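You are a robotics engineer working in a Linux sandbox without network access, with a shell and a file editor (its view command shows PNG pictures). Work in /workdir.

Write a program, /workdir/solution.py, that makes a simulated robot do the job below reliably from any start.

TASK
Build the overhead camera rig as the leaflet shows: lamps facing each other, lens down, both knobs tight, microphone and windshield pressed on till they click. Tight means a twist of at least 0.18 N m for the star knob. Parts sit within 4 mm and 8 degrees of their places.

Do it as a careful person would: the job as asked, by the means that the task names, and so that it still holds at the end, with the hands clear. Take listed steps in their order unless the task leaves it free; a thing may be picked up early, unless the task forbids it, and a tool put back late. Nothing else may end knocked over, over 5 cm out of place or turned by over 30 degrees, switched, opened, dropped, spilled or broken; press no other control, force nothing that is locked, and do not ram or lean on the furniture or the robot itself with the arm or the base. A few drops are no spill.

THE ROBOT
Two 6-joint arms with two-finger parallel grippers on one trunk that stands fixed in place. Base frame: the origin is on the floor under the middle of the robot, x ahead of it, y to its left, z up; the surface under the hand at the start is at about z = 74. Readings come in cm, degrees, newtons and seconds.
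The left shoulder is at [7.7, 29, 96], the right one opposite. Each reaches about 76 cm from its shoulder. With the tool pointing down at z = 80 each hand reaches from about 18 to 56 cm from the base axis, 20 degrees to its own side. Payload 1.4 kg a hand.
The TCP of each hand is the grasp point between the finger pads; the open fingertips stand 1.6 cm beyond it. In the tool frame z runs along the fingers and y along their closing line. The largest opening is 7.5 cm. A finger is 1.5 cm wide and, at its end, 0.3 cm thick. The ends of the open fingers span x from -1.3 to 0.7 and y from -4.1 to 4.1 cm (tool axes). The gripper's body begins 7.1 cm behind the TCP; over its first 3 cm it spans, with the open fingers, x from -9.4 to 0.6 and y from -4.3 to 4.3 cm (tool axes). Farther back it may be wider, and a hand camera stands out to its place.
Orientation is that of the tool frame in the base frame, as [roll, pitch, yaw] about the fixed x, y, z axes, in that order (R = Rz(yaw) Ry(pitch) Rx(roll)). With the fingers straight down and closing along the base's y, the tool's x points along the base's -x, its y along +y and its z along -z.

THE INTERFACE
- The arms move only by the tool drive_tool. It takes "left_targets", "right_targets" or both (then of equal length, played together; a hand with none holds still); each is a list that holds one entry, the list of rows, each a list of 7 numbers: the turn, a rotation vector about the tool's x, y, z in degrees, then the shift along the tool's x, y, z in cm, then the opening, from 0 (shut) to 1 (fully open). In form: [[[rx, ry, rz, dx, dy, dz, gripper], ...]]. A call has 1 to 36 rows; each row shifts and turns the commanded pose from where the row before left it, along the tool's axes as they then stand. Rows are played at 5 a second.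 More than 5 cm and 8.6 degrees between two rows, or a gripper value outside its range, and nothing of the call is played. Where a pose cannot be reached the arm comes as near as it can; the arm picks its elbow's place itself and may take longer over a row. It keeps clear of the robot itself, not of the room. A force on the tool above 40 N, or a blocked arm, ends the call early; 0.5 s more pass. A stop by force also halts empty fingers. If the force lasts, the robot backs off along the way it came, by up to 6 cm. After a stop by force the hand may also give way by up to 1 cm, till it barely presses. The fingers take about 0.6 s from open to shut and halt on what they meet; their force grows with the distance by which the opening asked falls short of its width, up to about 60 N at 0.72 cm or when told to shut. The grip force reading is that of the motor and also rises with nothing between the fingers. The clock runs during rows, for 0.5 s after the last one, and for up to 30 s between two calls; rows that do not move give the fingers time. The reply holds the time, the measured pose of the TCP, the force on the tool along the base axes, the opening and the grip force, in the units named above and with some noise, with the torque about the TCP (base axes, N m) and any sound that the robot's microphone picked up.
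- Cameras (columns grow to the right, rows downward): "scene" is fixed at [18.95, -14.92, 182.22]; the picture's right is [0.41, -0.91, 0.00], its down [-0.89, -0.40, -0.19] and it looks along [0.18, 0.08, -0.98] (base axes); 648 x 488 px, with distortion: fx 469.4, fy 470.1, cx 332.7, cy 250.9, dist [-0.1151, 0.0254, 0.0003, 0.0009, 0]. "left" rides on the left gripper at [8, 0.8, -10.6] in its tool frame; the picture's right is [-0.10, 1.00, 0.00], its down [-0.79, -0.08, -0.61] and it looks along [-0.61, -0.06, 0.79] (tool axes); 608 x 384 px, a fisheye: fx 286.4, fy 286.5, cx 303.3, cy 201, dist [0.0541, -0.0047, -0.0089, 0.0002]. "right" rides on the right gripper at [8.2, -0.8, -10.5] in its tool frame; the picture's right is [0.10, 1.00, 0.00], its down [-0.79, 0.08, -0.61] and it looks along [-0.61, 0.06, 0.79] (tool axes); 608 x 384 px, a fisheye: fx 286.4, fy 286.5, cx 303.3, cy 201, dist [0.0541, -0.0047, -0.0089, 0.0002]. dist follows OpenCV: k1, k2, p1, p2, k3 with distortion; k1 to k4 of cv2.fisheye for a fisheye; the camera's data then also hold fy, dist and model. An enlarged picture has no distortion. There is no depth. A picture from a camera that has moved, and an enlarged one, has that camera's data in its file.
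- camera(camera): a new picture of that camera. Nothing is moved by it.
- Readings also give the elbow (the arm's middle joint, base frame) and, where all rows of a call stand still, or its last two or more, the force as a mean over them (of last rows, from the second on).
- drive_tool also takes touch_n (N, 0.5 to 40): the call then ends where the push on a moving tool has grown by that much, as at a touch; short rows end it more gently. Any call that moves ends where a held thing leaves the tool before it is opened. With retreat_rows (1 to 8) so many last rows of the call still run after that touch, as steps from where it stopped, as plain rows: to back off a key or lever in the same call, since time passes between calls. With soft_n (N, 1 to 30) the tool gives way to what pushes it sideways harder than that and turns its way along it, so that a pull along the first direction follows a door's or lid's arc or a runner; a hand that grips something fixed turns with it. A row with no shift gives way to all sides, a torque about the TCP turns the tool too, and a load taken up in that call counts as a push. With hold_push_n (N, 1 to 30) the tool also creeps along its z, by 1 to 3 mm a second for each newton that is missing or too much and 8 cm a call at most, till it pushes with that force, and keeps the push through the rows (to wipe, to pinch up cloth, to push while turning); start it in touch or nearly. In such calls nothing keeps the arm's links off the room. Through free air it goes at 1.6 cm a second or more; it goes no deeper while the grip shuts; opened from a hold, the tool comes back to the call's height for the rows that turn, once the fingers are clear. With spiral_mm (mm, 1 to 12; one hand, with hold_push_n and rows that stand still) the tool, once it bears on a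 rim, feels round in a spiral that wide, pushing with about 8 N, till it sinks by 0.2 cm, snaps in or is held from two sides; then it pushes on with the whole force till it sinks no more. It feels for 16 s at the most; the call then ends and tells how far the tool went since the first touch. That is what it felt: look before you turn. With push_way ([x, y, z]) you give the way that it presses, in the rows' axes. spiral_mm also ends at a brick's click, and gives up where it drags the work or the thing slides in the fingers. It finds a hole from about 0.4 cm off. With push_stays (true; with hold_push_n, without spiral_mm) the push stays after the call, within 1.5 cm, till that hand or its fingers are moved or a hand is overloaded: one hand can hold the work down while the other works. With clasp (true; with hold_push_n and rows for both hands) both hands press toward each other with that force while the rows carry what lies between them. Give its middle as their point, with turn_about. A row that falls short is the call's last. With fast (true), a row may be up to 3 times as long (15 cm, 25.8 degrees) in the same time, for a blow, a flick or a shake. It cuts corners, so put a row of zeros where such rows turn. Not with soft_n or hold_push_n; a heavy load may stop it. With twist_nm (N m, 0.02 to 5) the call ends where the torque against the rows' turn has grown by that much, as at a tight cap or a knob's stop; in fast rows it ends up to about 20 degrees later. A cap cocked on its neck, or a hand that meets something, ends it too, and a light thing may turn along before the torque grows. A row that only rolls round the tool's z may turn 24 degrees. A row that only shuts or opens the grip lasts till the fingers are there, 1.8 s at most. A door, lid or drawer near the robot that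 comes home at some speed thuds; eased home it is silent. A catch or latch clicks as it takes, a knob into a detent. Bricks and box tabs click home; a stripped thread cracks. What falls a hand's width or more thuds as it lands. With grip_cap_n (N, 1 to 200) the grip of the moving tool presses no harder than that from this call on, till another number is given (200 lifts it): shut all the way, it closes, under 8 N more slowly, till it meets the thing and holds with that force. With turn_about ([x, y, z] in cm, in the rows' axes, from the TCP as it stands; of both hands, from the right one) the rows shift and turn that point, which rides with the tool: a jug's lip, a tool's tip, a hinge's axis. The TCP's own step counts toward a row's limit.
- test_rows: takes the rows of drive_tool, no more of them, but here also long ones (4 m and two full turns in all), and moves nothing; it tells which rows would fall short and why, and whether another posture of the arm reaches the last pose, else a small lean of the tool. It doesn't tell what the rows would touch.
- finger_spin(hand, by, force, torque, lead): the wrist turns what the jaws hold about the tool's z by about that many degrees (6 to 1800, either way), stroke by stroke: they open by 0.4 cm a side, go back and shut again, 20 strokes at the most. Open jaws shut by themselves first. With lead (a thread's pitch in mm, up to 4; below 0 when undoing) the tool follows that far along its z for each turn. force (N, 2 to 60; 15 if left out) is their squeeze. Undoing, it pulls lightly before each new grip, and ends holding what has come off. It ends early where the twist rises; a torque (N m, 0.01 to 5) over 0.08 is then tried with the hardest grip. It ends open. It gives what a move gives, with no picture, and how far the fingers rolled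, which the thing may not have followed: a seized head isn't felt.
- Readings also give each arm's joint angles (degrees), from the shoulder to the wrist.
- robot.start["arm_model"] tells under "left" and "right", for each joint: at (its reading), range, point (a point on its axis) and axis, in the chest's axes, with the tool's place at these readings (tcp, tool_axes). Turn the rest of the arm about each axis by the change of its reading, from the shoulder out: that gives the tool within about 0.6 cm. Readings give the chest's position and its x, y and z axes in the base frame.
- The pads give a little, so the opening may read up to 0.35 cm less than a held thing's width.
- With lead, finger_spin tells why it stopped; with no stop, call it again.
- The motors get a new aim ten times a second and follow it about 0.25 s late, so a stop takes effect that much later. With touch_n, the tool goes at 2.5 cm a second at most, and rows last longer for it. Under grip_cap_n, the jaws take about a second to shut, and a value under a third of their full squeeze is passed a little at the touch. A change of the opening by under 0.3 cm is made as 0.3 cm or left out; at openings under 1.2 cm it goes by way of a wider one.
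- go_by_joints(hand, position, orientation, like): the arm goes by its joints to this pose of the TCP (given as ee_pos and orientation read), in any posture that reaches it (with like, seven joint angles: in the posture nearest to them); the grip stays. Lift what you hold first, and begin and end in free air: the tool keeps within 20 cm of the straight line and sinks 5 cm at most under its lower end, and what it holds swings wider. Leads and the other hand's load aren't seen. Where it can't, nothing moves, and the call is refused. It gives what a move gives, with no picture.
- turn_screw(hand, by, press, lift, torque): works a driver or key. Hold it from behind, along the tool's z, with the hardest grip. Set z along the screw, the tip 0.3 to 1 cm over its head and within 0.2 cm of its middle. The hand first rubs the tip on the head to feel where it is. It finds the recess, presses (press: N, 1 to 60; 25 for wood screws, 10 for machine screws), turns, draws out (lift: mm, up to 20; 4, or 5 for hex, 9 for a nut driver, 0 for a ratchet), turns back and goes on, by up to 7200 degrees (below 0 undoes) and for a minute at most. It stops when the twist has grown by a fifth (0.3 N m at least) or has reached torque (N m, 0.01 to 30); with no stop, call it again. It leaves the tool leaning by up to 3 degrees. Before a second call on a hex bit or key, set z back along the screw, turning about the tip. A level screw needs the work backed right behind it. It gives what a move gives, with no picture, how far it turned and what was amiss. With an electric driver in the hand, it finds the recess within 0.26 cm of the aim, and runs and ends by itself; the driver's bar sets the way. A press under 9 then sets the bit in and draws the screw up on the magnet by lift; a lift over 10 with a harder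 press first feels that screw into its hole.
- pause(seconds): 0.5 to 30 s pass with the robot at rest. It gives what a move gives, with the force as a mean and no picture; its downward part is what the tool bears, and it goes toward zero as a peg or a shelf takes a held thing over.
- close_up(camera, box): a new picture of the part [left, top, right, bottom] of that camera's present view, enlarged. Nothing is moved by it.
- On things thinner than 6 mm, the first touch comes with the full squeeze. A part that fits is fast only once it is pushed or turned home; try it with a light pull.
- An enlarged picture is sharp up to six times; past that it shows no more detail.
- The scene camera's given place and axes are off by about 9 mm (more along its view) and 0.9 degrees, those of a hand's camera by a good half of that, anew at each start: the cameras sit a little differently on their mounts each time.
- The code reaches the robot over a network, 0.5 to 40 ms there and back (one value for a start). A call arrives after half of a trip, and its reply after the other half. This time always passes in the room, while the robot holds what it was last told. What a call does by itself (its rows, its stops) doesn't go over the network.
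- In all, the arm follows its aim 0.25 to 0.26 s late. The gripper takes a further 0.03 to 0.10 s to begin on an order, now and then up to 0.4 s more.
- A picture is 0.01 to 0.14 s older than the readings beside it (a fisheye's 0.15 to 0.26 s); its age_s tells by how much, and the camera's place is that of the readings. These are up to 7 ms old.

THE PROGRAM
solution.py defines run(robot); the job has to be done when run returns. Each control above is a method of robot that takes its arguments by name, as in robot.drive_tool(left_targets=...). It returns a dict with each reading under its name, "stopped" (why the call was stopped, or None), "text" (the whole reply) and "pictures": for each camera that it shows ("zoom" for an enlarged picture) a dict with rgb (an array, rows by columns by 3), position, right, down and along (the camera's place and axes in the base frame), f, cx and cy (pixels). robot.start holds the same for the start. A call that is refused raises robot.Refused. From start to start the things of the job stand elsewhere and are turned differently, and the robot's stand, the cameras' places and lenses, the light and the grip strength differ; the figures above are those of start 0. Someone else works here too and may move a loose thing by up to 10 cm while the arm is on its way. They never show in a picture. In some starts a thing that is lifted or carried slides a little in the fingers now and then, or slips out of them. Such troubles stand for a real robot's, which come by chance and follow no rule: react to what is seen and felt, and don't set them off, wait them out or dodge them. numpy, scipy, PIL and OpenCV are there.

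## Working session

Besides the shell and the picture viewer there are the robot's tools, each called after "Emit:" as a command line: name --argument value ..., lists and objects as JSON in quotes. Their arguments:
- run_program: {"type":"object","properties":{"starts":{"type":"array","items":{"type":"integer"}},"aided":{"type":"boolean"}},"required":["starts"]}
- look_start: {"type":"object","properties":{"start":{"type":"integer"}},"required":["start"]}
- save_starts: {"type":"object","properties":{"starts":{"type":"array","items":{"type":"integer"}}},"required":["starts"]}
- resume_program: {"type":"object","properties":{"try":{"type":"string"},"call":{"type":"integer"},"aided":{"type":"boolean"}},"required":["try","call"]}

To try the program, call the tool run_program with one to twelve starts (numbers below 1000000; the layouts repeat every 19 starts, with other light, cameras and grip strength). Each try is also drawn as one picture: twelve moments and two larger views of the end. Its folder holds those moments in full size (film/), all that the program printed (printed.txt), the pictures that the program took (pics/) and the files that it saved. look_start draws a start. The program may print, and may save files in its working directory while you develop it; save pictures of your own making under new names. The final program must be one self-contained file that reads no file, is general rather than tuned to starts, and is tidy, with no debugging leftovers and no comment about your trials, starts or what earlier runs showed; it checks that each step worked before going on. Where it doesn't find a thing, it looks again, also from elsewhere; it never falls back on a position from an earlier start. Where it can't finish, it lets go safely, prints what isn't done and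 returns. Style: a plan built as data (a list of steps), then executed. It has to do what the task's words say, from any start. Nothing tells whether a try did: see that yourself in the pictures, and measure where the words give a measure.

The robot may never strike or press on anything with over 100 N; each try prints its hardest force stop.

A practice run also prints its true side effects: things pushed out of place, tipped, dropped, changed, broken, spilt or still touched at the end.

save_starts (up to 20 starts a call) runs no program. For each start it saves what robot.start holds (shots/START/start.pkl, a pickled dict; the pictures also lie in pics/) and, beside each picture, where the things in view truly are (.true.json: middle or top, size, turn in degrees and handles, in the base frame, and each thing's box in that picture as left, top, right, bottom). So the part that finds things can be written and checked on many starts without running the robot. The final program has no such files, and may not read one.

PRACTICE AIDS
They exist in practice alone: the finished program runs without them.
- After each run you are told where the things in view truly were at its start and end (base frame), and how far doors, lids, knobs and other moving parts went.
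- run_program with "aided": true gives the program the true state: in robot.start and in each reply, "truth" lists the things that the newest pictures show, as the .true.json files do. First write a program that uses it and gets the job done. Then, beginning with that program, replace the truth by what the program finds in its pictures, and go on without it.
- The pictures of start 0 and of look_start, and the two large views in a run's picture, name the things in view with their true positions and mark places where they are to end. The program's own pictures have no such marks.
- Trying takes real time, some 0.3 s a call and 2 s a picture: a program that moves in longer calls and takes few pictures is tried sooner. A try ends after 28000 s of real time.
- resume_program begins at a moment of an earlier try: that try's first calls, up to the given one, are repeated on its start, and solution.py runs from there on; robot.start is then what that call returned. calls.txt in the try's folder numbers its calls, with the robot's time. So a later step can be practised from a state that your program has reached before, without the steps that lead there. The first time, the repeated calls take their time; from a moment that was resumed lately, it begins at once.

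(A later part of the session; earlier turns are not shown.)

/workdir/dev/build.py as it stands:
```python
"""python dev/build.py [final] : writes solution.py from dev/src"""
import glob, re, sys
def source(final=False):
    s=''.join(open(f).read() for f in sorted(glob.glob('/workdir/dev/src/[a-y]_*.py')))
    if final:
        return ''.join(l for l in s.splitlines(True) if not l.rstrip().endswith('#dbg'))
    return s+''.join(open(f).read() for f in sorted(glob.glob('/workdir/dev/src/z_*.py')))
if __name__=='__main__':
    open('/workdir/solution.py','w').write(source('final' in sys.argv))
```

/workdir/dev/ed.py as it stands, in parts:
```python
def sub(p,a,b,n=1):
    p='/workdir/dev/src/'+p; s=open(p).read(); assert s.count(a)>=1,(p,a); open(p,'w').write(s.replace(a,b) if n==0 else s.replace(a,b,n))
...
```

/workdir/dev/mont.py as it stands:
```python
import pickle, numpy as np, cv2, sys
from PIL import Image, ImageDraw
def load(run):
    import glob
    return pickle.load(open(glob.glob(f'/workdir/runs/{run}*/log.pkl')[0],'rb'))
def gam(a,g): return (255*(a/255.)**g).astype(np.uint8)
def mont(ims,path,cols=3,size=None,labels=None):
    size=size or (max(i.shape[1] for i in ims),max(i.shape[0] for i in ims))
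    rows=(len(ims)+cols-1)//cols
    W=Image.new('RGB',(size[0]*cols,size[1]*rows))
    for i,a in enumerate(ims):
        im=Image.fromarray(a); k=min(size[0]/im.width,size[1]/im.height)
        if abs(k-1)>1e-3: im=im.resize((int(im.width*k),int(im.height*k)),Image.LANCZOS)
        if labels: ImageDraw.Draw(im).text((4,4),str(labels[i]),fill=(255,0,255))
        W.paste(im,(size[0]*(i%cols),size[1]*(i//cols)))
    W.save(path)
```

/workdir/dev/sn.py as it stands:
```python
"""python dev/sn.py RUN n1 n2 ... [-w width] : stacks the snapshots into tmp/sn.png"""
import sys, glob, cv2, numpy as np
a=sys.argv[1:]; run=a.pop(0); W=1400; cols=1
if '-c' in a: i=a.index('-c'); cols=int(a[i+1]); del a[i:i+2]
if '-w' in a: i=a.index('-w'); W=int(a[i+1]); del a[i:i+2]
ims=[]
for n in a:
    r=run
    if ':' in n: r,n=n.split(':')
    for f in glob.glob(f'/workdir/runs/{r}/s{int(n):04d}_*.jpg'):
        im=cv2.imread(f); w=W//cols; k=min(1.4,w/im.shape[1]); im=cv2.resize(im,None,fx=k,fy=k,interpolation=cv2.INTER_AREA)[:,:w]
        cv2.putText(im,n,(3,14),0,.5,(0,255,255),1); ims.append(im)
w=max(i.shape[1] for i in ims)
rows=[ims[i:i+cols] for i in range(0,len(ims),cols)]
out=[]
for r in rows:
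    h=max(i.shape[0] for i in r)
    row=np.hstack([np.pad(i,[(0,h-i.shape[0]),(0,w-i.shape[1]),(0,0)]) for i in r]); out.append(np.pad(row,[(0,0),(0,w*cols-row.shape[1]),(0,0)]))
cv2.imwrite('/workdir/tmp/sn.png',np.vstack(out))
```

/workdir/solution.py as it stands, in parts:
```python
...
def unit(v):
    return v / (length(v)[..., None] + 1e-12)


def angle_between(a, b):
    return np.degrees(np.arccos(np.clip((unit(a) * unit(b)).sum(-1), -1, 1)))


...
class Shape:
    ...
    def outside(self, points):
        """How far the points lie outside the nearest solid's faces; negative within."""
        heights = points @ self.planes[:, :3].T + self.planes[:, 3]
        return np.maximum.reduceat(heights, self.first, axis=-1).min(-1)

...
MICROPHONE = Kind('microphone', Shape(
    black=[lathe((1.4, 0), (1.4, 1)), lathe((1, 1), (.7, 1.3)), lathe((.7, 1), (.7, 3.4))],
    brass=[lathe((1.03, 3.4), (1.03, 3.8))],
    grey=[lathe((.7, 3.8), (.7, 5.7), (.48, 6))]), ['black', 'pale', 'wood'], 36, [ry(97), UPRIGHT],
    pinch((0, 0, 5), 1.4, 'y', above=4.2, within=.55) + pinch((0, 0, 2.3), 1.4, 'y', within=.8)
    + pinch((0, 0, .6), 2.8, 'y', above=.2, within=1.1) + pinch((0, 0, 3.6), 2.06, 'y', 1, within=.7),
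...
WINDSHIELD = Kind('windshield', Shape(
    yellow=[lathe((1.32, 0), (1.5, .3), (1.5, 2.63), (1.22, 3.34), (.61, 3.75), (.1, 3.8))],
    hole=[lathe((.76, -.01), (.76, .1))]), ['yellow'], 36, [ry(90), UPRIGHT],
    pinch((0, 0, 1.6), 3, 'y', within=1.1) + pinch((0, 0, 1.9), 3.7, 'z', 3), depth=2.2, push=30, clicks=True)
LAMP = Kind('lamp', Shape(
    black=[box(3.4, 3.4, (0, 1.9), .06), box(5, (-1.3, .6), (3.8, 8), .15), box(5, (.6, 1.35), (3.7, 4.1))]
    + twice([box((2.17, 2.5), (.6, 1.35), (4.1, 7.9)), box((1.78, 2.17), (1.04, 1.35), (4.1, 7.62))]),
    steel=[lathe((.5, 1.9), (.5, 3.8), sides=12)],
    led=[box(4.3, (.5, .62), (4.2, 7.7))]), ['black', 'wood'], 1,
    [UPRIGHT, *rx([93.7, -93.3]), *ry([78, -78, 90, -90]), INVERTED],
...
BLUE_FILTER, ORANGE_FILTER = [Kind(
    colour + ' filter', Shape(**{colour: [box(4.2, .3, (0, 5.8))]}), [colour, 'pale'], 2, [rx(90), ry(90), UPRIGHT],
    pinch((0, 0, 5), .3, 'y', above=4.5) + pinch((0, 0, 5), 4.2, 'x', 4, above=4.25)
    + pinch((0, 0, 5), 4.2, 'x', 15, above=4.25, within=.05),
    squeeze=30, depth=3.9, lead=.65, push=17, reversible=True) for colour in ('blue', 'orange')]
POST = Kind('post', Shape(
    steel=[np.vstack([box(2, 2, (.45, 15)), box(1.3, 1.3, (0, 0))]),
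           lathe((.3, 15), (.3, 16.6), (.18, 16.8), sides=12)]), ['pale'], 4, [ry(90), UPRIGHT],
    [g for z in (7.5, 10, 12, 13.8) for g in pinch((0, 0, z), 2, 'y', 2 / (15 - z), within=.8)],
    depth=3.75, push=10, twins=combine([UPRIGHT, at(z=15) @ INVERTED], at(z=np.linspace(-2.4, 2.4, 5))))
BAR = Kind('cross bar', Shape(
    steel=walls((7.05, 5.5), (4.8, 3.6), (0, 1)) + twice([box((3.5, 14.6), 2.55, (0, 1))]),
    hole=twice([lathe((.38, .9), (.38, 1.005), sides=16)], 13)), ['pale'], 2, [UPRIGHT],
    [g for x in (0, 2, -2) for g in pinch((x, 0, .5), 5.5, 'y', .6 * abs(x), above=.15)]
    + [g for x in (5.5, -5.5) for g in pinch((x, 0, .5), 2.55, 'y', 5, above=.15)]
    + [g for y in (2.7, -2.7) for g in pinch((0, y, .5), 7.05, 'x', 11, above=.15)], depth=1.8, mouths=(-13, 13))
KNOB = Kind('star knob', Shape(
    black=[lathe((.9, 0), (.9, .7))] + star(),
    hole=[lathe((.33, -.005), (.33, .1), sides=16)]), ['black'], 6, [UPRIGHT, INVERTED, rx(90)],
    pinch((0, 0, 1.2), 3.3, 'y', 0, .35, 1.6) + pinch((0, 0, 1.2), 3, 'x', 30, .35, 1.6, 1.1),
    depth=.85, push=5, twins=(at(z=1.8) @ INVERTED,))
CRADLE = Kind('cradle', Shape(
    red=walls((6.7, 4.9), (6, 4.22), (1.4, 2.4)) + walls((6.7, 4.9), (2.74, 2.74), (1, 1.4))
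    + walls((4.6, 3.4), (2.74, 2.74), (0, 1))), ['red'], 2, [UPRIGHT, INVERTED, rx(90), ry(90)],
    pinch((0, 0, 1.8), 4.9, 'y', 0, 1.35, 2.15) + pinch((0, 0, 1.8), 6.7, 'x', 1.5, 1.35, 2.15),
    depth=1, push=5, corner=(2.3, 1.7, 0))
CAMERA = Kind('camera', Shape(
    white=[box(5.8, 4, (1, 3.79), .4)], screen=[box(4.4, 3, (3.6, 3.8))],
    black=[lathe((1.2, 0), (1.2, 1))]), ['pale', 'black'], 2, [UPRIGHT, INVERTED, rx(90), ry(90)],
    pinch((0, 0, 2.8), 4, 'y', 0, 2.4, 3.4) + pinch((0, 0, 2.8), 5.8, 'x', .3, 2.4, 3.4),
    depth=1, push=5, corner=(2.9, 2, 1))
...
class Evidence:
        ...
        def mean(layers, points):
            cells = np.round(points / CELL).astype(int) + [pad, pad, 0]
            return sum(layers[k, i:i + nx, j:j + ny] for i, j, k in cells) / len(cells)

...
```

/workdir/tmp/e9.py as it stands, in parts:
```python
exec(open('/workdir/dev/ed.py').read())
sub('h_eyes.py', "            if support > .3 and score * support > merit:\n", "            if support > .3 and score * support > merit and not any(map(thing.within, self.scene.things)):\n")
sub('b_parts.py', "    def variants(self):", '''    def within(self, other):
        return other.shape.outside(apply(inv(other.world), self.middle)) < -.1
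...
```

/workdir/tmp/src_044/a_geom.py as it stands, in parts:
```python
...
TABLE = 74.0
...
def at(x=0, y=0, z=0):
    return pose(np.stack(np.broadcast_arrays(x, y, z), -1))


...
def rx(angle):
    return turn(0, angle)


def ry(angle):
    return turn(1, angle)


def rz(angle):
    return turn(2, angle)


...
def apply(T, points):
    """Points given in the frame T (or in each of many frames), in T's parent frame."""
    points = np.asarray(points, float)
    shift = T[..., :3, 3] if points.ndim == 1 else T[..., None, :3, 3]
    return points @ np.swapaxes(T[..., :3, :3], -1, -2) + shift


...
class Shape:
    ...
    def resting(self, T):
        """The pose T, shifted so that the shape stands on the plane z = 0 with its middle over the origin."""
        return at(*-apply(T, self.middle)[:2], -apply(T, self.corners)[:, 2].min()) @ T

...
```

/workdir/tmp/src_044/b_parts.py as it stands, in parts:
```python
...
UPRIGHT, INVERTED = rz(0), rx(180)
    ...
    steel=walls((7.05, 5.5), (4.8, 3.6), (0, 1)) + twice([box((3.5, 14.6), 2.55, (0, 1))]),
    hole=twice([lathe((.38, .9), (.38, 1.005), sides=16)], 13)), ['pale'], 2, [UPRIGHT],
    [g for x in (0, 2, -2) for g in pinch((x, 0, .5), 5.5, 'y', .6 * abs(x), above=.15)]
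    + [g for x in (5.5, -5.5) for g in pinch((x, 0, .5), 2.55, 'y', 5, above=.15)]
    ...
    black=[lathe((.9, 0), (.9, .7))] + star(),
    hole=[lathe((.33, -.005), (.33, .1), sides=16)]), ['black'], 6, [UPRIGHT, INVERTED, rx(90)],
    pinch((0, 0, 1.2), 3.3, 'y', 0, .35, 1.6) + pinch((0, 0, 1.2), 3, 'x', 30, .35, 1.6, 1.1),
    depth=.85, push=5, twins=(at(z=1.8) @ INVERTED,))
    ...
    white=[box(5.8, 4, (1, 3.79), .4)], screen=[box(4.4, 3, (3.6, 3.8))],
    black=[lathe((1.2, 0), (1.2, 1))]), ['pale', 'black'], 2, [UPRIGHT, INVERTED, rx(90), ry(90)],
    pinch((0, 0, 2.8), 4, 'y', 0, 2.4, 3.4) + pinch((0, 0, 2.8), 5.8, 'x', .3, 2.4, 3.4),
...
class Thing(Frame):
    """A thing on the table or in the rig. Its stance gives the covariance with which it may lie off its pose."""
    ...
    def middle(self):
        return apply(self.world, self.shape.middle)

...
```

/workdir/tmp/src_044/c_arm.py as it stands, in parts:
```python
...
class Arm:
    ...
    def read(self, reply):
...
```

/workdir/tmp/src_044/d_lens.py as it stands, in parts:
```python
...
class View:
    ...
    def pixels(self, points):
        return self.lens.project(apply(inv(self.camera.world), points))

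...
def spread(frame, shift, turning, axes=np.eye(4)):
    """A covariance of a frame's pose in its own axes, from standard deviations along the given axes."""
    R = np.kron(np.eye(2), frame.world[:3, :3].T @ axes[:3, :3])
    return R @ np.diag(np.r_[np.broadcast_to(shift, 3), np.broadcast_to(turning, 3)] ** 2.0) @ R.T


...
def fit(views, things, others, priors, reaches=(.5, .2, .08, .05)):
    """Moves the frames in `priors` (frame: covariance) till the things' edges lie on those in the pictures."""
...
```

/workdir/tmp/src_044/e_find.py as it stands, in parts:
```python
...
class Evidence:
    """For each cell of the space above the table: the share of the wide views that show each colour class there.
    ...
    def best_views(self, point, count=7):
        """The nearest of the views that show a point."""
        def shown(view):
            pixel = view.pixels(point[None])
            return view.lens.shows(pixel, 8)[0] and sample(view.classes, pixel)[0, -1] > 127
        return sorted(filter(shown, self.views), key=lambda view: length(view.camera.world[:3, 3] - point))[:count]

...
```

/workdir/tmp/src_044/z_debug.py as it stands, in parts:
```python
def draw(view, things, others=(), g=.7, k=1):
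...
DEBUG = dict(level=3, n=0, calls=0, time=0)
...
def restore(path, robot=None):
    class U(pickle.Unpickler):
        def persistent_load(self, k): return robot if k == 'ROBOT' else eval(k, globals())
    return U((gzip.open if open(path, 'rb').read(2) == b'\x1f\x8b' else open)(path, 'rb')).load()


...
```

```bash
cd /workdir && export OMP_NUM_THREADS=1 && python dev/build.py && ls runs/044_start305/survey* runs/044_start320/survey*; ls runs/044_start305/s1*knob* runs/044_start320/s0[7-9]*knob* | tr '\n' ' '; W=130 dev/br 044_start320 660 900 "star knob|lean" | head -50; python dev/sn.py 044_start305 1099 1101
```

```text
runs/044_start305/survey_1026.pkl
runs/044_start305/survey_1096.pkl
runs/044_start305/survey_1143.pkl
runs/044_start305/survey_1189.pkl
runs/044_start305/survey_1246.pkl
runs/044_start305/survey_1292.pkl
runs/044_start305/survey_1344.pkl
runs/044_start305/survey_270.pkl
runs/044_start305/survey_418.pkl
runs/044_start305/survey_582.pkl
runs/044_start305/survey_59.pkl
runs/044_start305/survey_688.pkl
runs/044_start305/survey_819.pkl
runs/044_start320/survey_1037.pkl
runs/044_start320/survey_1089.pkl
runs/044_start320/survey_1137.pkl
runs/044_start320/survey_1191.pkl
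runs/044_start320/survey_230.pkl
runs/044_start320/survey_507.pkl
runs/044_start320/survey_60.pkl
runs/044_start320/survey_712.pkl
runs/044_start320/survey_895.pkl
runs/044_start320/survey_945.pkl
runs/044_start320/survey_991.pkl
runs/044_start305/s1029_star_knob.jpg runs/044_start305/s1031_star_knob.jpg runs/044_start305/s1035_star_knob.jpg runs/044_start305/s1041_star_knob.jpg runs/044_start305/s1048_star_knob.jpg runs/044_start305/s1052_star_knob.jpg runs/044_start305/s1054_star_knob.jpg runs/044_start305/s1099_star_knob.jpg runs/044_start305/s1101_star_knob.jpg runs/044_start305/s1146_star_knob.jpg runs/044_start305/s1148_star_knob.jpg runs/044_start305/s1195_star_knob.jpg runs/044_start305/s1199_star_knob.jpg runs/044_start305/s1249_star_knob.jpg runs/044_start305/s1251_star_knob.jpg runs/044_start305/s1298_star_knob.jpg runs/044_start305/s1302_star_knob.jpg runs/044_start305/s1350_star_knob.jpg runs/044_start305/s1354_star_knob.jpg runs/044_start320/s0850_star_knob.jpg runs/044_start320/s0852_star_knob.jpg runs/044_start320/s0901_star_knob.jpg runs/044_start320/s0948_star_knob.jpg runs/044_start320/s0950_star_knob.jpg runs/044_start320/s0994_star_knob.jpg runs/044_start320/s0996_star_knob.jpg 661 shut 2.7 for 3.3
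664 DROP star knob [60.85 -20.82 82.15]
666 MISHAP the arm was stopped: DROPPED
712 lean .44 [60.56 -21.85 75.07] [.01 .8 .6]
712 star knob [60.7 -22.1] score .82 support .55
712 star knob [41.5 5.] score .63 support .36
712 star knob [60.7 -22.11] .45
715 leg right 4.76 width 5.5 lean 19.93 20.0 hold [.14 . 1.91] via None
721 shut 5.55 for 5.5
850 measure star knob [.32 .4] .29 moved [.02 .14 -. . -. -3.76]
852 measure star knob [.33 .4] .33 moved [.41 -.62 1.65 55.86 -86.99 -86.97]
852 MISHAP the star knob is no longer where it was
895 lean .46 [60.54 -21.86 75.21] [-.66 -.47 .59]
895 star knob [60.7 -22.2] score .84 support .51
895 lean .19 [41.99 4.59 77.05] [.11 -.66 .74]
895 star knob [41.9 4.3] score .61 support .35
895 lean .19 [47.66 -14.56 77.1] [-.09 -.81 .58]
895 star knob [50.68 -16.95] .34
```

View /workdir/tmp/sn.png

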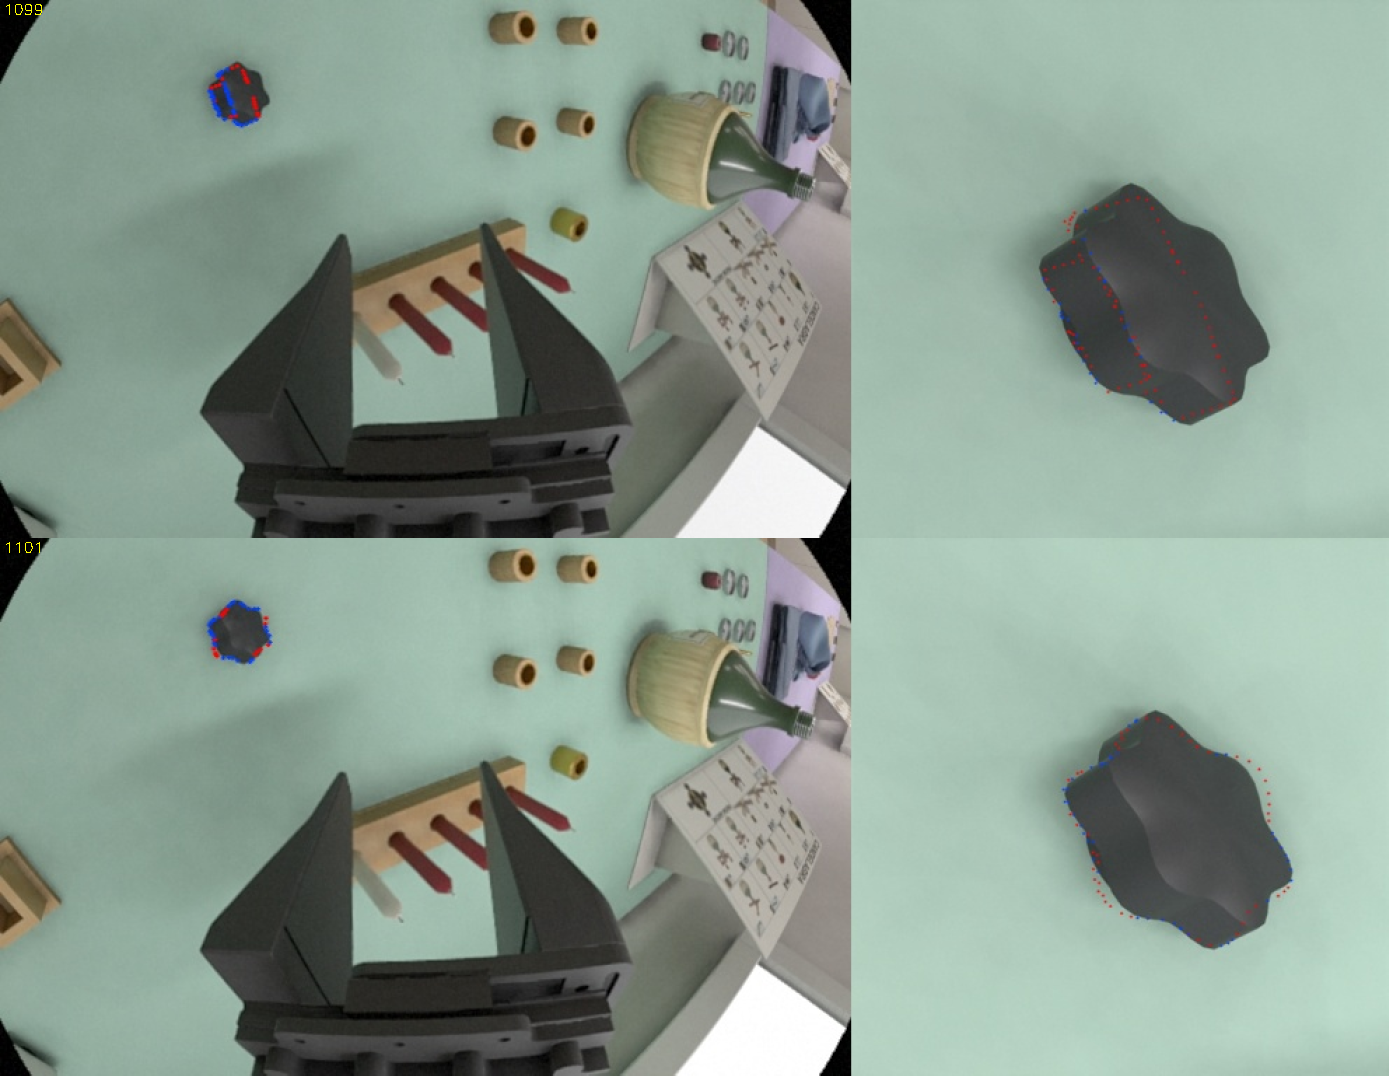

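```bash
cd /workdir && export OMP_NUM_THREADS=1 && cat dev/lib.py | head -30; cat dev/refind.py; cat dev/drops.py; cat > dev/rests.py <<'E'
import sys; sys.path.insert(0,'/workdir')
from solution import *
from scipy.spatial import ConvexHull, Delaunay
for kind in [MICROPHONE,WINDSHIELD,LAMP,BLUE_FILTER,POST,BAR,KNOB,CRADLE,CAMERA]:
    s=kind.shape
    P=np.random.default_rng(0).uniform(s.low,s.high,(200000,3)); com=P[s.outside(P)<0].mean(0); com[np.abs(com)<.03]=0
    V=np.vstack(s.solids); H=ConvexHull(V); seen=[]
    print(kind.name, com)
    for eq in H.equations:
        n=eq[:3]
        if any((np.abs(S[:3,:3]@n-m).max()<.02) for m in seen for S in kind.symmetries): continue
        seen.append(n)
        on=V[np.abs(V@n+eq[3])<1e-3]
        a=unit(np.cross(n,[.3,.5,.81])); b=np.cross(n,a); F=ConvexHull(on@np.c_[a,b])
        margin=-(F.equations[:,:2]@(com@np.c_[a,b])+F.equations[:,2]).max()
        h=-(com@n+eq[3])
        if margin>0:
            d=min(angle_between(-(S[:3,:3]@n),R[2,:3]) for R in kind.rests for S in kind.symmetries)
            print('   up',-n,'tip angle %.0f'%np.degrees(np.arctan2(margin,h)),'nearest rest %.1f'%d, 'MISSING' if d>4 else '')
E
python dev/rests.py
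```

```text
import sys, pickle, time, json
sys.path[:0]=['/workdir/dev','/workdir/tmp']
from build import source
open('/workdir/tmp/_sol.py','w').write(source())
exec(compile(source(),'/workdir/tmp/_sol.py','exec'))
exec(open('/workdir/dev/mont.py').read())
from truth import truth
np.set_printoptions(precision=2,suppress=True,linewidth=190)
def start(s): return pickle.load(open(f'/workdir/shots/{s}/start.pkl','rb'))
KINDS={'square post':POST,'video lamp':LAMP,'orange filter':ORANGE_FILTER,'blue filter':BLUE_FILTER,'cross bar':BAR,'camera cradle':CRADLE,'little camera':CAMERA,'star knob':KNOB,'microphone':MICROPHONE,'windshield':WINDSHIELD,'rig base':BASE,'filter block':FILTER_BLOCK,'post block':POST_BLOCK}
BASES={5:(41.5,4),11:(51.5,-6),16:(46.5,-6)}
def true_thing(t):
    k=KINDS[t['name']]; c=t['centre']; y=t['yaw']
    if k is MICROPHONE and t['tilt']>45: T=at(c[0],c[1],TABLE)@rz(y+177)@k.rests[0]
    elif k is WINDSHIELD and t['tilt']>45: T=at(c[0],c[1],TABLE)@rz(y)@k.rests[0]
    else: T=at(c[0],c[1],t['foot_top_z'][0])@rz(y+{LAMP:180,BASE:90}.get(k,0))
    return Thing(k,T)
def true_things(s):
    th=[true_thing(t) for t in truth(s) if t['name'] in KINDS]
    if not any(t.kind is BASE for t in th): th.append(Thing(BASE,at(*BASES[s%19],TABLE)))
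    if not any(t.kind is POST_BLOCK for t in th):
        P=[t.T for t in th if t.kind is POST]; T=P[0].copy(); T[:3,3]=(P[0][:3,3]+P[1][:3,3])/2-[0,0,.6]; th.append(Thing(POST_BLOCK,T))
    if not any(t.kind is FILTER_BLOCK for t in th):
        P=[t.T for t in th if t.kind in(BLUE_FILTER,ORANGE_FILTER)]; T=P[0].copy(); T[:3,3]=(P[0][:3,3]+P[1][:3,3])/2-[0,0,.6]; th.append(Thing(FILTER_BLOCK,T))
    return th
exec(open('/workdir/dev/shapefit.py').read())
def start_view(s,n):
    C={**pickle.load(open('/workdir/tmp/camsa.pkl','rb')),**pickle.load(open('/workdir/tmp/camsb.pkl','rb'))}
    st=start(s); a=Arm(n,st); a.camera.T=C[s,n][2]; v=View(st['pictures'][n],a).freeze(); v.camera.T=C[s,n][0]; v.good=C[s,n][1]
    return v
"""python dev/refind.py RUN:CALL ... : repeats the search of a later survey"""
exec(open('/workdir/dev/lib.py').read())
DEBUG['level']=0
def num(p): return int(p.split('_')[-1][:-4])
FOREIGN={}
def refind(run,call,verbose=False):
    cps=sorted(glob.glob(f'/workdir/runs/{run}/cp_*.pkl'),key=num)
    b=restore([p for p in cps if num(p)<call][-1])[0]
    if run not in FOREIGN:
        b0=restore(cps[0])[0]; ev=Evidence(got(run,'survey',0),b0.rig,np.False_)
        for t in b0.scene.things: ev.take(t)
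        FOREIGN[run]=ndimage.binary_dilation(ev.clutter()[0]>0,iterations=2)
    b.foreign=FOREIGN[run]; b.letdowns=[]; b.falls=[]
    for a in b.arms:
        if a.held: b.lose(a.held)
    lines=[]
    globals()['note']=lambda *a,level=1: lines.append(' '.join(map(str,a))) if 'trials' not in a[0] and 'twin' not in a[0] and ' rig' not in a[0] else None
    t=time.time(); b.take_stock(Evidence(restore(f'/workdir/runs/{run}/survey_{call}.pkl'),b.rig,b.foreign))
    print(run,call,f'{time.time()-t:.0f}s',' | '.join(l.strip().replace('score ','s').replace('support ','') for l in lines if verbose or 'score' not in l),len(lines),flush=True)
if __name__=='__main__':
    for a in sys.argv[1:]:
        r,c=a.split(':'); refind(r,int(c),True)
"""How often a part that lies anyhow near its way can be planned into its seat."""
import sys; argv=sys.argv; sys.argv=argv[:1]
exec(open('/workdir/dev/dry.py').read())
def trial(seed,name):
    rng=np.random.default_rng(seed); s=sorted(HAVE)[seed%len(HAVE)]; b=builder(s)
    for step in PLAN:
        thing=b.part_for(step); seat=b.seat_for(step).world
        if step.name==name: break
        thing.T,thing.parent,thing.stance=seat,None,in_place; b.built[step.name]=thing
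    a=thing.middle[:2]; thing.parent,thing.stance=None,on_table; r=seed%len(thing.kind.rests)
    for _ in range(3000):
        p=a+(seat[:2,3]-a)*rng.random()*.7+rng.normal(size=2)*5
        thing.T=at(*p,TABLE)@rz(rng.uniform(0,360))@thing.kind.rests[r]
        P=apply(thing.T,thing.shape.outline()[:,:3])
        if b.scene.distance(P,[thing]).min()>.3 and P[:,0].min()>18: break
    txt=''
    for k in range(4):
        leg=plan_carry(b.scene,thing,seat); txt+=f' {leg.cost:.0f}'
        if leg.stopover is None: break
        thing.T=leg.stopover
        if not any(abs(thing.T[2,:3]-R[2,:3]).max()<.01 for R in thing.kind.rests): thing.T=at(*thing.middle[:2],TABLE)@rz(rng.uniform(0,360)); txt+='^'
    return leg.arm is not None,f'r{r}{p.round()}{txt}'
for name in argv[2:]:
    t=time.time(); R=[trial(i,name) for i in range(int(argv[1]))]
    print(name,sum(r[0] for r in R),'of',len(R),f'{time.time()-t:.0f}s',' | '.join(r[1] for r in R if not r[0] or '^' in r[1]),flush=True)
microphone [0.   0.   2.19]
   up [ 0.7   0.7  -0.13] tip angle 7 nearest rest 5.0 MISSING
   up [ 0.5   0.86 -0.13] tip angle 7 nearest rest 0.5 
   up [-0. -0.  1.] tip angle 32 nearest rest 0.0 
   up [-0.  0. -1.] tip angle 7 nearest rest 83.0 MISSING
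windshield [0.   0.   1.72]
   up [0.97 0.26 0.  ] tip angle 7 nearest rest 5.0 MISSING
   up [-1. -0. -0.] tip angle 7 nearest rest 0.0 
   up [ 0.    0.56 -0.83] tip angle 3 nearest rest 55.9 MISSING
   up [ 0.15  0.54 -0.83] tip angle 3 nearest rest 56.0 MISSING
   up [ 0.   0.1 -1. ] tip angle 1 nearest rest 84.4 MISSING
   up [-0.  0. -1.] tip angle 3 nearest rest 90.0 MISSING
lamp [ 0.   -0.14  4.19]
   up [0.98 0.03 0.2 ] tip angle 3 nearest rest 1.7 
   up [-0.98  0.03  0.2 ] tip angle 3 nearest rest 1.7 
   up [-0. -0.  1.] tip angle 20 nearest rest 0.0 
   up [-0. -0. -1.] tip angle 9 nearest rest 0.0 
   up [-1. -0. -0.] tip angle 9 nearest rest 0.0 
   up [ 0.   -1.   -0.06] tip angle 49 nearest rest 0.0 
   up [ 0.    0.26 -0.97] tip angle 0 nearest rest 14.9 MISSING
   up [ 1. -0.  0.] tip angle 9 nearest rest 0.0 
   up [-0.    1.   -0.07] tip angle 54 nearest rest 0.1 
blue filter [0.  0.  2.9]
   up [0. 0. 1.] tip angle 3 nearest rest 0.0 
   up [-0.  1. -0.] tip angle 86 nearest rest 0.0 
   up [-1.  0.  0.] tip angle 4 nearest rest 0.0 
post [0.   0.   7.65]
   up [-0.  1. -0.] tip angle 45 nearest rest 0.0 
   up [-0. -0.  1.] tip angle 5 nearest rest 0.0 
   up [-0.  0. -1.] tip angle 1 nearest rest 90.0 MISSING
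cross bar [0.  0.  0.5]
   up [ 1. -0. -0.] tip angle 2 nearest rest 90.0 MISSING
   up [0. 0. 1.] tip angle 80 nearest rest 0.0 
   up [ 0.  1. -0.] tip angle 10 nearest rest 90.0 MISSING
star knob [0.   0.   1.08]
   up [-0.18 -0.67  0.72] tip angle 3 nearest rest 43.7 MISSING
   up [ 0.18 -0.67  0.72] tip angle 3 nearest rest 43.7 MISSING
   up [-0.87 -0.5   0.  ] tip angle 3 nearest rest 0.0 
   up [-0.   -0.67  0.74] tip angle 3 nearest rest 42.4 MISSING
   up [0.5  0.87 0.  ] tip angle 15 nearest rest 30.0 MISSING
   up [ 0.  0. -1.] tip angle 64 nearest rest 0.0 
cradle [0.   0.   1.19]
   up [-0. -0.  1.] tip angle 55 nearest rest 0.0 
   up [-0.  1. -0.] tip angle 4 nearest rest 0.0 
   up [1. 0. 0.] tip angle 3 nearest rest 0.0 
   up [-0. -0. -1.] tip angle 64 nearest rest 0.0 
camera [0.   0.   2.27]
   up [-0.41  0.24  0.88] tip angle 1 nearest rest 28.4 MISSING
   up [-0.48  0.13  0.87] tip angle 2 nearest rest 29.9 MISSING
   up [-0.48 -0.13  0.87] tip angle 2 nearest rest 29.9 MISSING
   up [-0.41 -0.24  0.88] tip angle 1 nearest rest 28.4 MISSING
   up [-0. -0. -1.] tip angle 44 nearest rest 0.0 
   up [ 1.  0. -0.] tip angle 17 nearest rest 0.0 
   up [-0.  1. -0.] tip angle 24 nearest rest 0.0 
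   up [-0.57  0.    0.82] tip angle 7 nearest rest 34.9 MISSING
   up [-0.35  0.35  0.87] tip angle 2 nearest rest 29.6 MISSING
   up [-0.35 -0.35  0.87] tip angle 2 nearest rest 29.6 MISSING
   up [-0.    0.85  0.53] tip angle 3 nearest rest 32.2 MISSING
   up [ 0. -0.  1.] tip angle 28 nearest rest 0.0 
```

```bash
cd /workdir && export OMP_NUM_THREADS=1 && python - <<'E'
exec(open('/workdir/dev/ed.py').read())
sub('b_parts.py', """['black'], 6, [UPRIGHT, INVERTED, rx(90)],
""", """['black'], 6, [UPRIGHT, INVERTED, *rx([90, 43]), *ry([90, 50])],
""")
sub('b_parts.py', "['pale'], 2, [UPRIGHT],\n", "['pale'], 2, [UPRIGHT, rx(90)],\n")
sub('b_parts.py', "['pale', 'black'], 2, [UPRIGHT, INVERTED, rx(90), ry(90)],", "['pale', 'black'], 2, [UPRIGHT, INVERTED, rx(90), *ry([90, 35])],")
E
cat dev/src/e_find.py; python dev/refind.py 044_start305:1096 044_start305:1143 & python dev/refind.py 044_start320:712 044_start320:895; wait
```

```text
# ---------------------------------------------------------------------------- finding things

# Ranges of log brightness, log red/green and log blue/green, each relative to the table's.
CLASSES = {
    'table': ((-.75, .5), (-.055, .055), (-.055, .055)), 'black': ((-4, -.58), (-.1, .45), (-.2, .35)),
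    'pale': ((-.6, 2), (.06, .33), (-.1, .25)), 'pink': ((-.4, 1), (.42, .8), (-.12, .15)),
    'red': ((-2, 0), (.75, 3), (-.4, .4)), 'yellow': ((-1, 1), (.2, .6), (-3, -.6)),
    'wood': ((-1.3, .4), (.25, .85), (-.9, -.13)), 'blue': ((-2, 1), (-2, .35), (.26, 3)),
    'plate': ((-1, -.15), (.15, .27), (.08, .19)), 'orange': ((-1.3, 1), (.3, 1.3), (-3.5, -.13))}
CELL = .5
FLOOR_PLAN = np.arange(15, 85, CELL), np.arange(-72, 66, CELL)


def hidden(view, arms):
    """A mask of the pixels in which the robot may be in the way."""
    pixels = grid(*[np.arange(0, n, 4) + 1.5 for n in view.lens.size[::-1]])[..., ::-1]
    camera, own = view.camera.world, view.lens.rays(pixels.reshape(-1, 2))
    rays = own @ camera[:3, :3].T
    mask = (cast(view.hand, camera[:3, 3], rays)[3] >= 0) | (own[:, 2] < .52)
    for arm in arms:
        if arm is not view.arm:
            centres, radii = arm.bulk()[:, :3] - camera[:3, 3], arm.bulk()[:, 3]
            mask |= ((centres ** 2).sum(1) - np.maximum(rays @ centres.T, 0) ** 2 < radii ** 2).any(1)
    mask = ndimage.binary_dilation(mask.reshape(pixels.shape[:2]))
    return cv2.resize(mask.astype(np.float32), tuple(view.lens.size.tolist()))


def classify(view, arms):
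    """An image with one channel for each colour class and a last one that tells where the room is seen."""
    seen = hidden(view, arms) < .1
    rgb = cv2.GaussianBlur(np.float32(view.rgb), (0, 0), .7) + 8
    features = np.log(np.dstack([rgb.mean(2), rgb[..., 0] / rgb[..., 1], rgb[..., 2] / rgb[..., 1]]))
    spots = view.pixels(grid(np.arange(28, 62), np.arange(-50, 50), [TABLE]).reshape(-1, 3))
    spots = spots[view.lens.shows(spots) & (sample(seen.astype(np.float32), spots) > .5)]
    tints = sample(features, spots)
    like = length(tints[::10, None, 1:] - tints[:, 1:]) < .05
    features -= np.median(tints[like[like.sum(1).argmax()]], axis=0)
    masks = [cv2.inRange(features, *np.transpose(ranges)) > 0 for ranges in CLASSES.values()]
    return (np.dstack([*masks, seen]) & seen[..., None]).astype(np.uint8) * 255


def spot_rig(view):
    """Where a wide view alone puts the rig, going by its pink mat; None if it is not seen well."""
    count, labels, stats, _ = cv2.connectedComponentsWithStats(view.classes[..., list(CLASSES).index('pink')].copy())
    if count < 2:
        return None
    pixels = np.argwhere(labels == 1 + stats[1:, cv2.CC_STAT_AREA].argmax())[:, ::-1]
    eye, rays = view.camera.world[:3, 3], view.lens.rays(pixels) @ view.camera.world[:3, :3].T
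    points = eye + rays * (TABLE + MAT - eye[2]) / np.minimum(rays[:, 2:], -.1)
    middle, (width, depth), yaw = cv2.minAreaRect(points[:, :2].astype(np.float32))
    yaw = (yaw + 90 * (width > depth) + 90) % 180 - 90
    best, support = None, .55
    for nudge in (0, 6, -6):
        rig = Thing(BASE, at(*middle, TABLE) @ rz(yaw + nudge) @ at(.57))
        result = fit([view], [rig], [], {rig: spread(rig, 3, 5)}, (2.5, 1.6, 1, .6, .4, .25, .15))
        if result.support[rig] > support:
            best, support = rig.T, result.support[rig]
    return best


class Evidence:
    """For each cell of the space above the table: the share of the wide views that show each colour class there.

    The rig's base counts as a raised part of the table. Once it is known where `foreign` things stand, no part is
    sought there, and whatever else covers the table may be one, though it mirrors other colours."""

    def __init__(self, views, rig, foreign):
        self.views = views
        self.cells = grid(*FLOOR_PLAN, TABLE + CELL * np.arange(18)).astype(np.float32)
        self.on_rig, on_mat = [shape.distance(apply(inv(rig.world), self.cells[:, :, 1])) < 0
                               for shape in (rig.shape, MAT_SHAPE)]
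        self.cells[self.on_rig] += MAT * UP
        self.taken = np.zeros(self.cells.shape[:3], bool)
        votes = np.zeros((*self.taken.shape, len(CLASSES) + 1), np.float32)
        for view, (cells, tally) in product(views, zip(self.cells, votes)):
            pixels = view.pixels(cells)
            weight = view.lens.shows(pixels) / length(cells - view.camera.world[:3, 3]) ** 2
            tally += sample(view.classes, pixels) * np.float32(weight)[..., None]
        self.share = dict(zip(CLASSES, np.moveaxis(votes[..., :-1] / (votes[..., -1:] + .005), -1, 0)))
        plate = (self.on_rig & ~on_mat)[..., None] * self.share['plate']
        self.share['table'] += self.on_rig[..., None] * self.share['pink'] + plate
        self.share.update({name: (self.share[name] - plate).clip(0) for name in ('black', 'pale')})
        bare = np.argwhere(ndimage.binary_opening(self.share['table'][..., 0] > .5, np.ones((7, 7))))
        outline = cv2.convexHull(bare[:, ::-1].astype(np.int32))
        top = cv2.fillConvexPoly(np.zeros(self.taken.shape[:2], np.uint8), outline, 1)
        in_reach = length(np.abs(grid(*FLOOR_PLAN)) - [6, 30]) < 78
        self.top = (ndimage.binary_erosion(top, iterations=2) & in_reach & ~foreign)[..., None]
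        self.covered = (1 - np.maximum.accumulate(self.share['table'], axis=2)).clip(0)
        self.any_colour = .8 * foreign.any()

    def take(self, thing):
        """Marks the cells that a known thing accounts for."""
        near = length(self.cells - thing.middle) < thing.shape.radius + 1
        self.taken[near] |= thing.shape.distance(apply(inv(thing.world), self.cells[near])) < .6

    def best_views(self, point, count=7):
        """The nearest of the views that show a point."""
        def shown(view):
            pixel = view.pixels(point[None])
            return view.lens.shows(pixel, 8)[0] and sample(view.classes, pixel)[0, -1] > 127
        return sorted(filter(shown, self.views), key=lambda view: length(view.camera.world[:3, 3] - point))[:count]

    def guesses(self, kind, count=16):
        """Places where the cells within a thing would have its colours and those around it the table's.

        Gives a score and the likely poses for each of the best places."""
        pad, (nx, ny) = int(kind.shape.radius / CELL) + 5, self.cells.shape[:2]
        free = ~self.taken & self.top
        free[self.on_rig, :2] = free[self.on_rig, 2:3]
        inner = sum(self.share[name] for name in kind.colours).clip(0, 1)
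        inner *= np.sqrt((2.5 * ndimage.maximum_filter(self.share[kind.colours[0]], 3)).clip(0, 1))
        inner = np.maximum(inner * np.minimum(4 * self.covered, 1), self.any_colour * self.covered ** 2) * free
        outer = np.maximum(np.maximum.accumulate((2 * self.share['table']).clip(0, 1), axis=2), .7 * ~free)
        inner, outer = [np.pad(np.moveaxis(a, 2, 0), [(0, 0), (pad, pad), (pad, pad)]) for a in (inner, outer)]

        def mean(layers, points):
            cells = np.round(points / CELL).astype(int) + [pad, pad, 0]
            return sum(layers[k, i:i + nx, j:j + ny] for i, j, k in cells) / len(cells)

        scores, yaws, random = [], [], np.random.default_rng(0)
        for rest in kind.rests:
            corners = apply(rest, kind.shape.bounds)
            low, high = corners.min(0) - [1.5, 1.5, 0], np.minimum(corners.max(0) + 1.5, [99, 99, 8.5])
            points = random.uniform(low, high, (6000, 3))
            distance = kind.shape.outside(apply(inv(rest), points))
            within, around = points[distance < -.1][:90], points[(distance > .8) & (distance < 1.5)][:60]
            turns = np.arange(0, kind.period(rest), min(20, 45 / kind.shape.radius))
            stack = [mean(inner, apply(rz(a), within)) * mean(outer, apply(rz(a), around)) for a in turns]
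            scores.append(np.max(stack, 0).ravel())
            yaws.append(turns[np.argmax(stack, 0)].ravel())
        scores, spots = np.array(scores) * self.top.ravel(), self.cells[:, :, 0].reshape(-1, 3)
        for _ in range(count):
            near = length(spots - spots[scores.max(0).argmax()]) < 3
            best = (scores * near).argmax(1)
            yield scores.max(), [pose(spots[i]) @ rz(yaw[i] + flip) @ rest
                                 for i, score, yaw, rest in zip(best, scores, yaws, kind.rests)
                                 if score[i] > .8 * scores.max()
                                 for flip in (0, 180) if not flip or kind.folds % 2 or abs(rest[2, 2]) < .99]
            scores[:, near] = 0

    def clutter(self):
        """The height of whatever else stands in each column of cells, and where the table is bare."""
        clear = self.share['table'] > .15
        bare = clear[..., 0] | ndimage.binary_dilation(self.taken.any(2), iterations=4)
        bare = ~ndimage.binary_opening(~bare, np.ones((2, 2)))
        on_table = np.maximum.accumulate(ndimage.binary_opening(bare, np.ones((5, 5))), axis=0)
        things = on_table & ~bare
        height = np.where(clear.any(2), CELL * clear.argmax(2), 14.0) * things
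        labels = ndimage.label(height > 9)[0]
        leaflet = (labels > 0) & (np.bincount(labels.ravel())[labels] > 150 / CELL ** 2)
        height[leaflet] = np.minimum(1.5 + 2.1 * CELL * np.cumsum(leaflet, axis=0), 35)[leaflet]
        height[:, ~on_table.any(0)] = 99
        return height, bare & on_table


def best_fit(views, things, others, priors, reaches, poses, enough=1.0):
    """Fits with the first thing starting from each of several poses, and keeps the best outcome.

    It ends once every picture bears the thing out `enough`. A thing on the table is also tried the other way round.
    Gives the fit, and the poses that did nearly as well."""
    def trial(T):
        for frame, start in starts.items():
            frame.T = start
        thing.T = T
        result = fit(views, things, others, {**priors, thing: thing.stance(thing)}, reaches)
        return result.support[thing] + .02 * (not trials), result, {frame: frame.T for frame in (thing, *priors)}

    thing, starts, trials = things[0], {frame: frame.T for frame in priors}, []
    for T in poses:
        trials.append(trial(T))
        if trials[-1][1].poorest[thing] > enough:
            break
    note('      trials', np.array([trial[0] for trial in trials[:14]]), level=3 + (len(trials) < 2))  #dbg
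    trials.sort(key=lambda each: -each[0])
    support, result, ends = trials[0]
    if thing.parent is None and support > .3:
        twins = [trials[0]] + [trial(ends[thing] @ twin) for twin in thing.kind.twins]
        if twins[1:]: note('      twin', thing.kind.name, ends[thing][:2, 3], ends[thing][2, :3], np.array([support, twins[1][0], result.balance[thing], *[t[1].balance[thing] / result.balance[thing] for t in twins[1:]]]), level=3)  #dbg
        _, result, ends = max(twins, key=lambda each: each[1].balance[thing] * (1 + .03 * (each[2] is ends)))
    for frame, T in ends.items():
        frame.T = T
    return result, [ends[thing] for other, _, ends in trials[1:] if other > .7 * support]
044_start305 1096 11s lean 0.46 [36.62 47.93 75.36] [0.03 0.66 0.75] | star knob [36.9 47.4] s0.92 0.64 | star knob [36.92 47.39] 0.59 3
044_start320 712 11s lean 0.50 [ 60.52 -21.87  75.14] [-0.73  0.41  0.56] | star knob [ 60.2 -21.2] s0.88 0.63 | star knob [ 60.22 -21.2 ] 0.56 3
044_start305 1143 6s lean 0.47 [36.59 47.98 75.25] [0.12 0.63 0.77] | star knob [36.9 47.4] s0.96 0.66 | star knob [36.87 47.4 ] 0.64 3
044_start320 895 11s lean 0.47 [ 60.59 -21.83  75.14] [-0.    0.82  0.57] | star knob [ 60.4 -21.3] s0.90 0.62 | star knob [ 60.4  -21.26] 0.56 3
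```

```bash
cd /workdir && export OMP_NUM_THREADS=1 && sed -n '/^def spread/,$p' dev/src/d_lens.py; cat > tmp/kn.py <<'E'
exec(open('/workdir/dev/lib.py').read())
DEBUG['level']=0
ims=[]
for run,call,x,y in (('044_start305',1143,36.6,47.95),('044_start320',895,60.55,-21.85)):
    views=restore(f'/workdir/runs/{run}/survey_{call}.pkl')
    ev=Evidence.__new__(Evidence); ev.views=views
    vs=ev.best_views(np.array([x,y,75.2]))
    out=[]
    for yaw in range(0,360,30):
      for roll in (0,20,40):
        t=Thing(KNOB,at(x,y,TABLE)@rz(yaw)@KNOB.shape.resting(ry(47)@rz(roll)),None,propped)
        r=fit(vs,[t],[],{t:spread(t,1,20)},(1.2,.7,.4,.2,.1))
        out.append((r.support[t],t))
    out.sort(key=lambda o:-o[0])
    for s,t in out[:5]:
        u=t.T[2,:3]; print(run,round(s,2),t.middle,'tilt',np.degrees(np.arccos(u[2])).round(),'roll',(np.degrees(np.arctan2(u[1],u[0]))%60).round(),'low',apply(t.T,KNOB.shape.corners)[:,2].min().round(2))
    t=out[0][1]; row=[]
    for v in vs:
        im=draw(v,[t],k=4); p=(v.pixels(t.middle[None])[0]*4).astype(int)
        row.append(np.pad(im,[(90,90),(90,90),(0,0)])[p[1]:p[1]+180,p[0]:p[0]+180])
    ims.append(np.hstack(row+[row[0]*0]*(7-len(row))))
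cv2.imwrite('/workdir/tmp/kn.png',np.vstack(ims)[...,::-1])
E
python tmp/kn.py
```

```text
def spread(frame, shift, turning, axes=np.eye(4)):
    """A covariance of a frame's pose in its own axes, from standard deviations along the given axes."""
    R = np.kron(np.eye(2), frame.world[:3, :3].T @ axes[:3, :3])
    return R @ np.diag(np.r_[np.broadcast_to(shift, 3), np.broadcast_to(turning, 3)] ** 2.0) @ R.T


def on_table(frame, shift=1.0, yaw=12.0):
    return spread(frame, (shift, shift, .02), (.2, .2, yaw))


def propped(frame):
    """A thing that has fallen may lean on something."""
    return spread(frame, .6, 12)


def in_slot(frame):
    return spread(frame, (.15, .15, .05), (2, 2, 3))


def in_hand(frame):
    """The pads fix a part along their closing line; it can slide and swivel between them."""
    return spread(frame, (.4, .08, .4), (2, 8, 2), frame.parent.world)


def in_seat(frame):
    return spread(frame, .3, 4)


def in_place(frame):
    """The rig has some play, and the more so the higher up."""
    sway = .03 + .006 * (frame.world[2, 3] - TABLE)
    return spread(frame, (sway, sway, .03), .5)


@dataclass
class Fit:
    support: dict       # per thing: the share of its edges that the pictures bear out
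    clearest: dict      # the same in the one picture that shows it best
    poorest: dict       # and in the one that bears it out least
    balance: dict       # the number of its edge points that are borne out, less a part of the others
    information: dict   # per frame: what the pictures alone tell about it

    def covariance(self, frame):
        return np.linalg.inv(self.information[frame] + 1e-3 * np.eye(6))


def fit(views, things, others, priors, reaches=(.5, .2, .08, .05)):
    """Moves the frames in `priors` (frame: covariance) till the things' edges lie on those in the pictures."""
    frames = list(priors)
    starts = [frame.T for frame in frames]
    prior = linalg.block_diag(*[np.linalg.inv(priors[frame]) for frame in frames])
    for reach in reaches:
        found = [e for view in views for thing in things if (e := view.edges(thing, [*things, *others]))]
        for edges in found:
            edges.match(reach)
        for relax in (.5, .3, .2, .12):
            H, b = np.zeros_like(prior), np.zeros(len(prior))
            for edges in found:
                misses, J = edges.misses(), edges.jacobian(frames)
                tolerance = max(relax * edges.width, 1.5 * edges.noise)
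                if relax == .5:
                    tolerance += np.median(np.abs(misses))
                weight = edges.weight / (1 + (misses / tolerance) ** 2) ** 2 / edges.noise ** 2
                weight *= min(1, 50 / len(misses))
                H, b = H + J.T @ (J * weight[:, None]), b + J.T @ (misses * weight)
            drift = np.concatenate([delta(start, frame.T) for start, frame in zip(starts, frames)])
            for frame, step in zip(frames, np.linalg.solve(H + prior, b - prior @ drift).reshape(-1, 6)):
                frame.T = frame.T @ motion(step)
    support, clearest, poorest, balance = {}, {}, {}, {}
    for thing in things:
        own = [edges for edges in found if edges.thing is thing]
        hits, counts = np.array([(0, 0)] + [(edges.hits().sum(), len(edges.points)) for edges in own]).T
        support[thing], clearest[thing] = hits.sum() / (counts.sum() + 5), (hits / (counts + 15)).max()
        poorest[thing] = min([clearest[thing]] + [edges.weakest() for edges in own])
        balance[thing] = (hits - .6 * (counts - hits)).sum()
    information = {frame: H[6 * i:6 * i + 6, 6 * i:6 * i + 6] for i, frame in enumerate(frames)}
    return Fit(support, clearest, poorest, balance, information)
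044_start305 0.76 [36.61 47.98 75.22] tilt 44.0 roll 25.0 low 73.94
044_start305 0.74 [36.61 47.98 75.23] tilt 44.0 roll 26.0 low 73.92
044_start305 0.74 [36.6  47.97 75.23] tilt 41.0 roll 20.0 low 73.97
044_start305 0.73 [36.59 47.97 75.24] tilt 41.0 roll 19.0 low 73.97
044_start305 0.72 [36.59 47.98 75.22] tilt 41.0 roll 20.0 low 73.96
044_start320 0.71 [ 60.54 -21.86  75.18] tilt 53.0 roll 35.0 low 73.74
044_start320 0.7 [ 60.58 -21.86  75.15] tilt 55.0 roll 29.0 low 73.68
044_start320 0.7 [ 60.56 -21.88  75.18] tilt 49.0 roll 35.0 low 73.8
044_start320 0.68 [ 60.62 -21.84  75.1 ] tilt 56.0 roll 30.0 low 73.61
044_start320 0.67 [ 60.56 -21.86  75.16] tilt 54.0 roll 30.0 low 73.7
```

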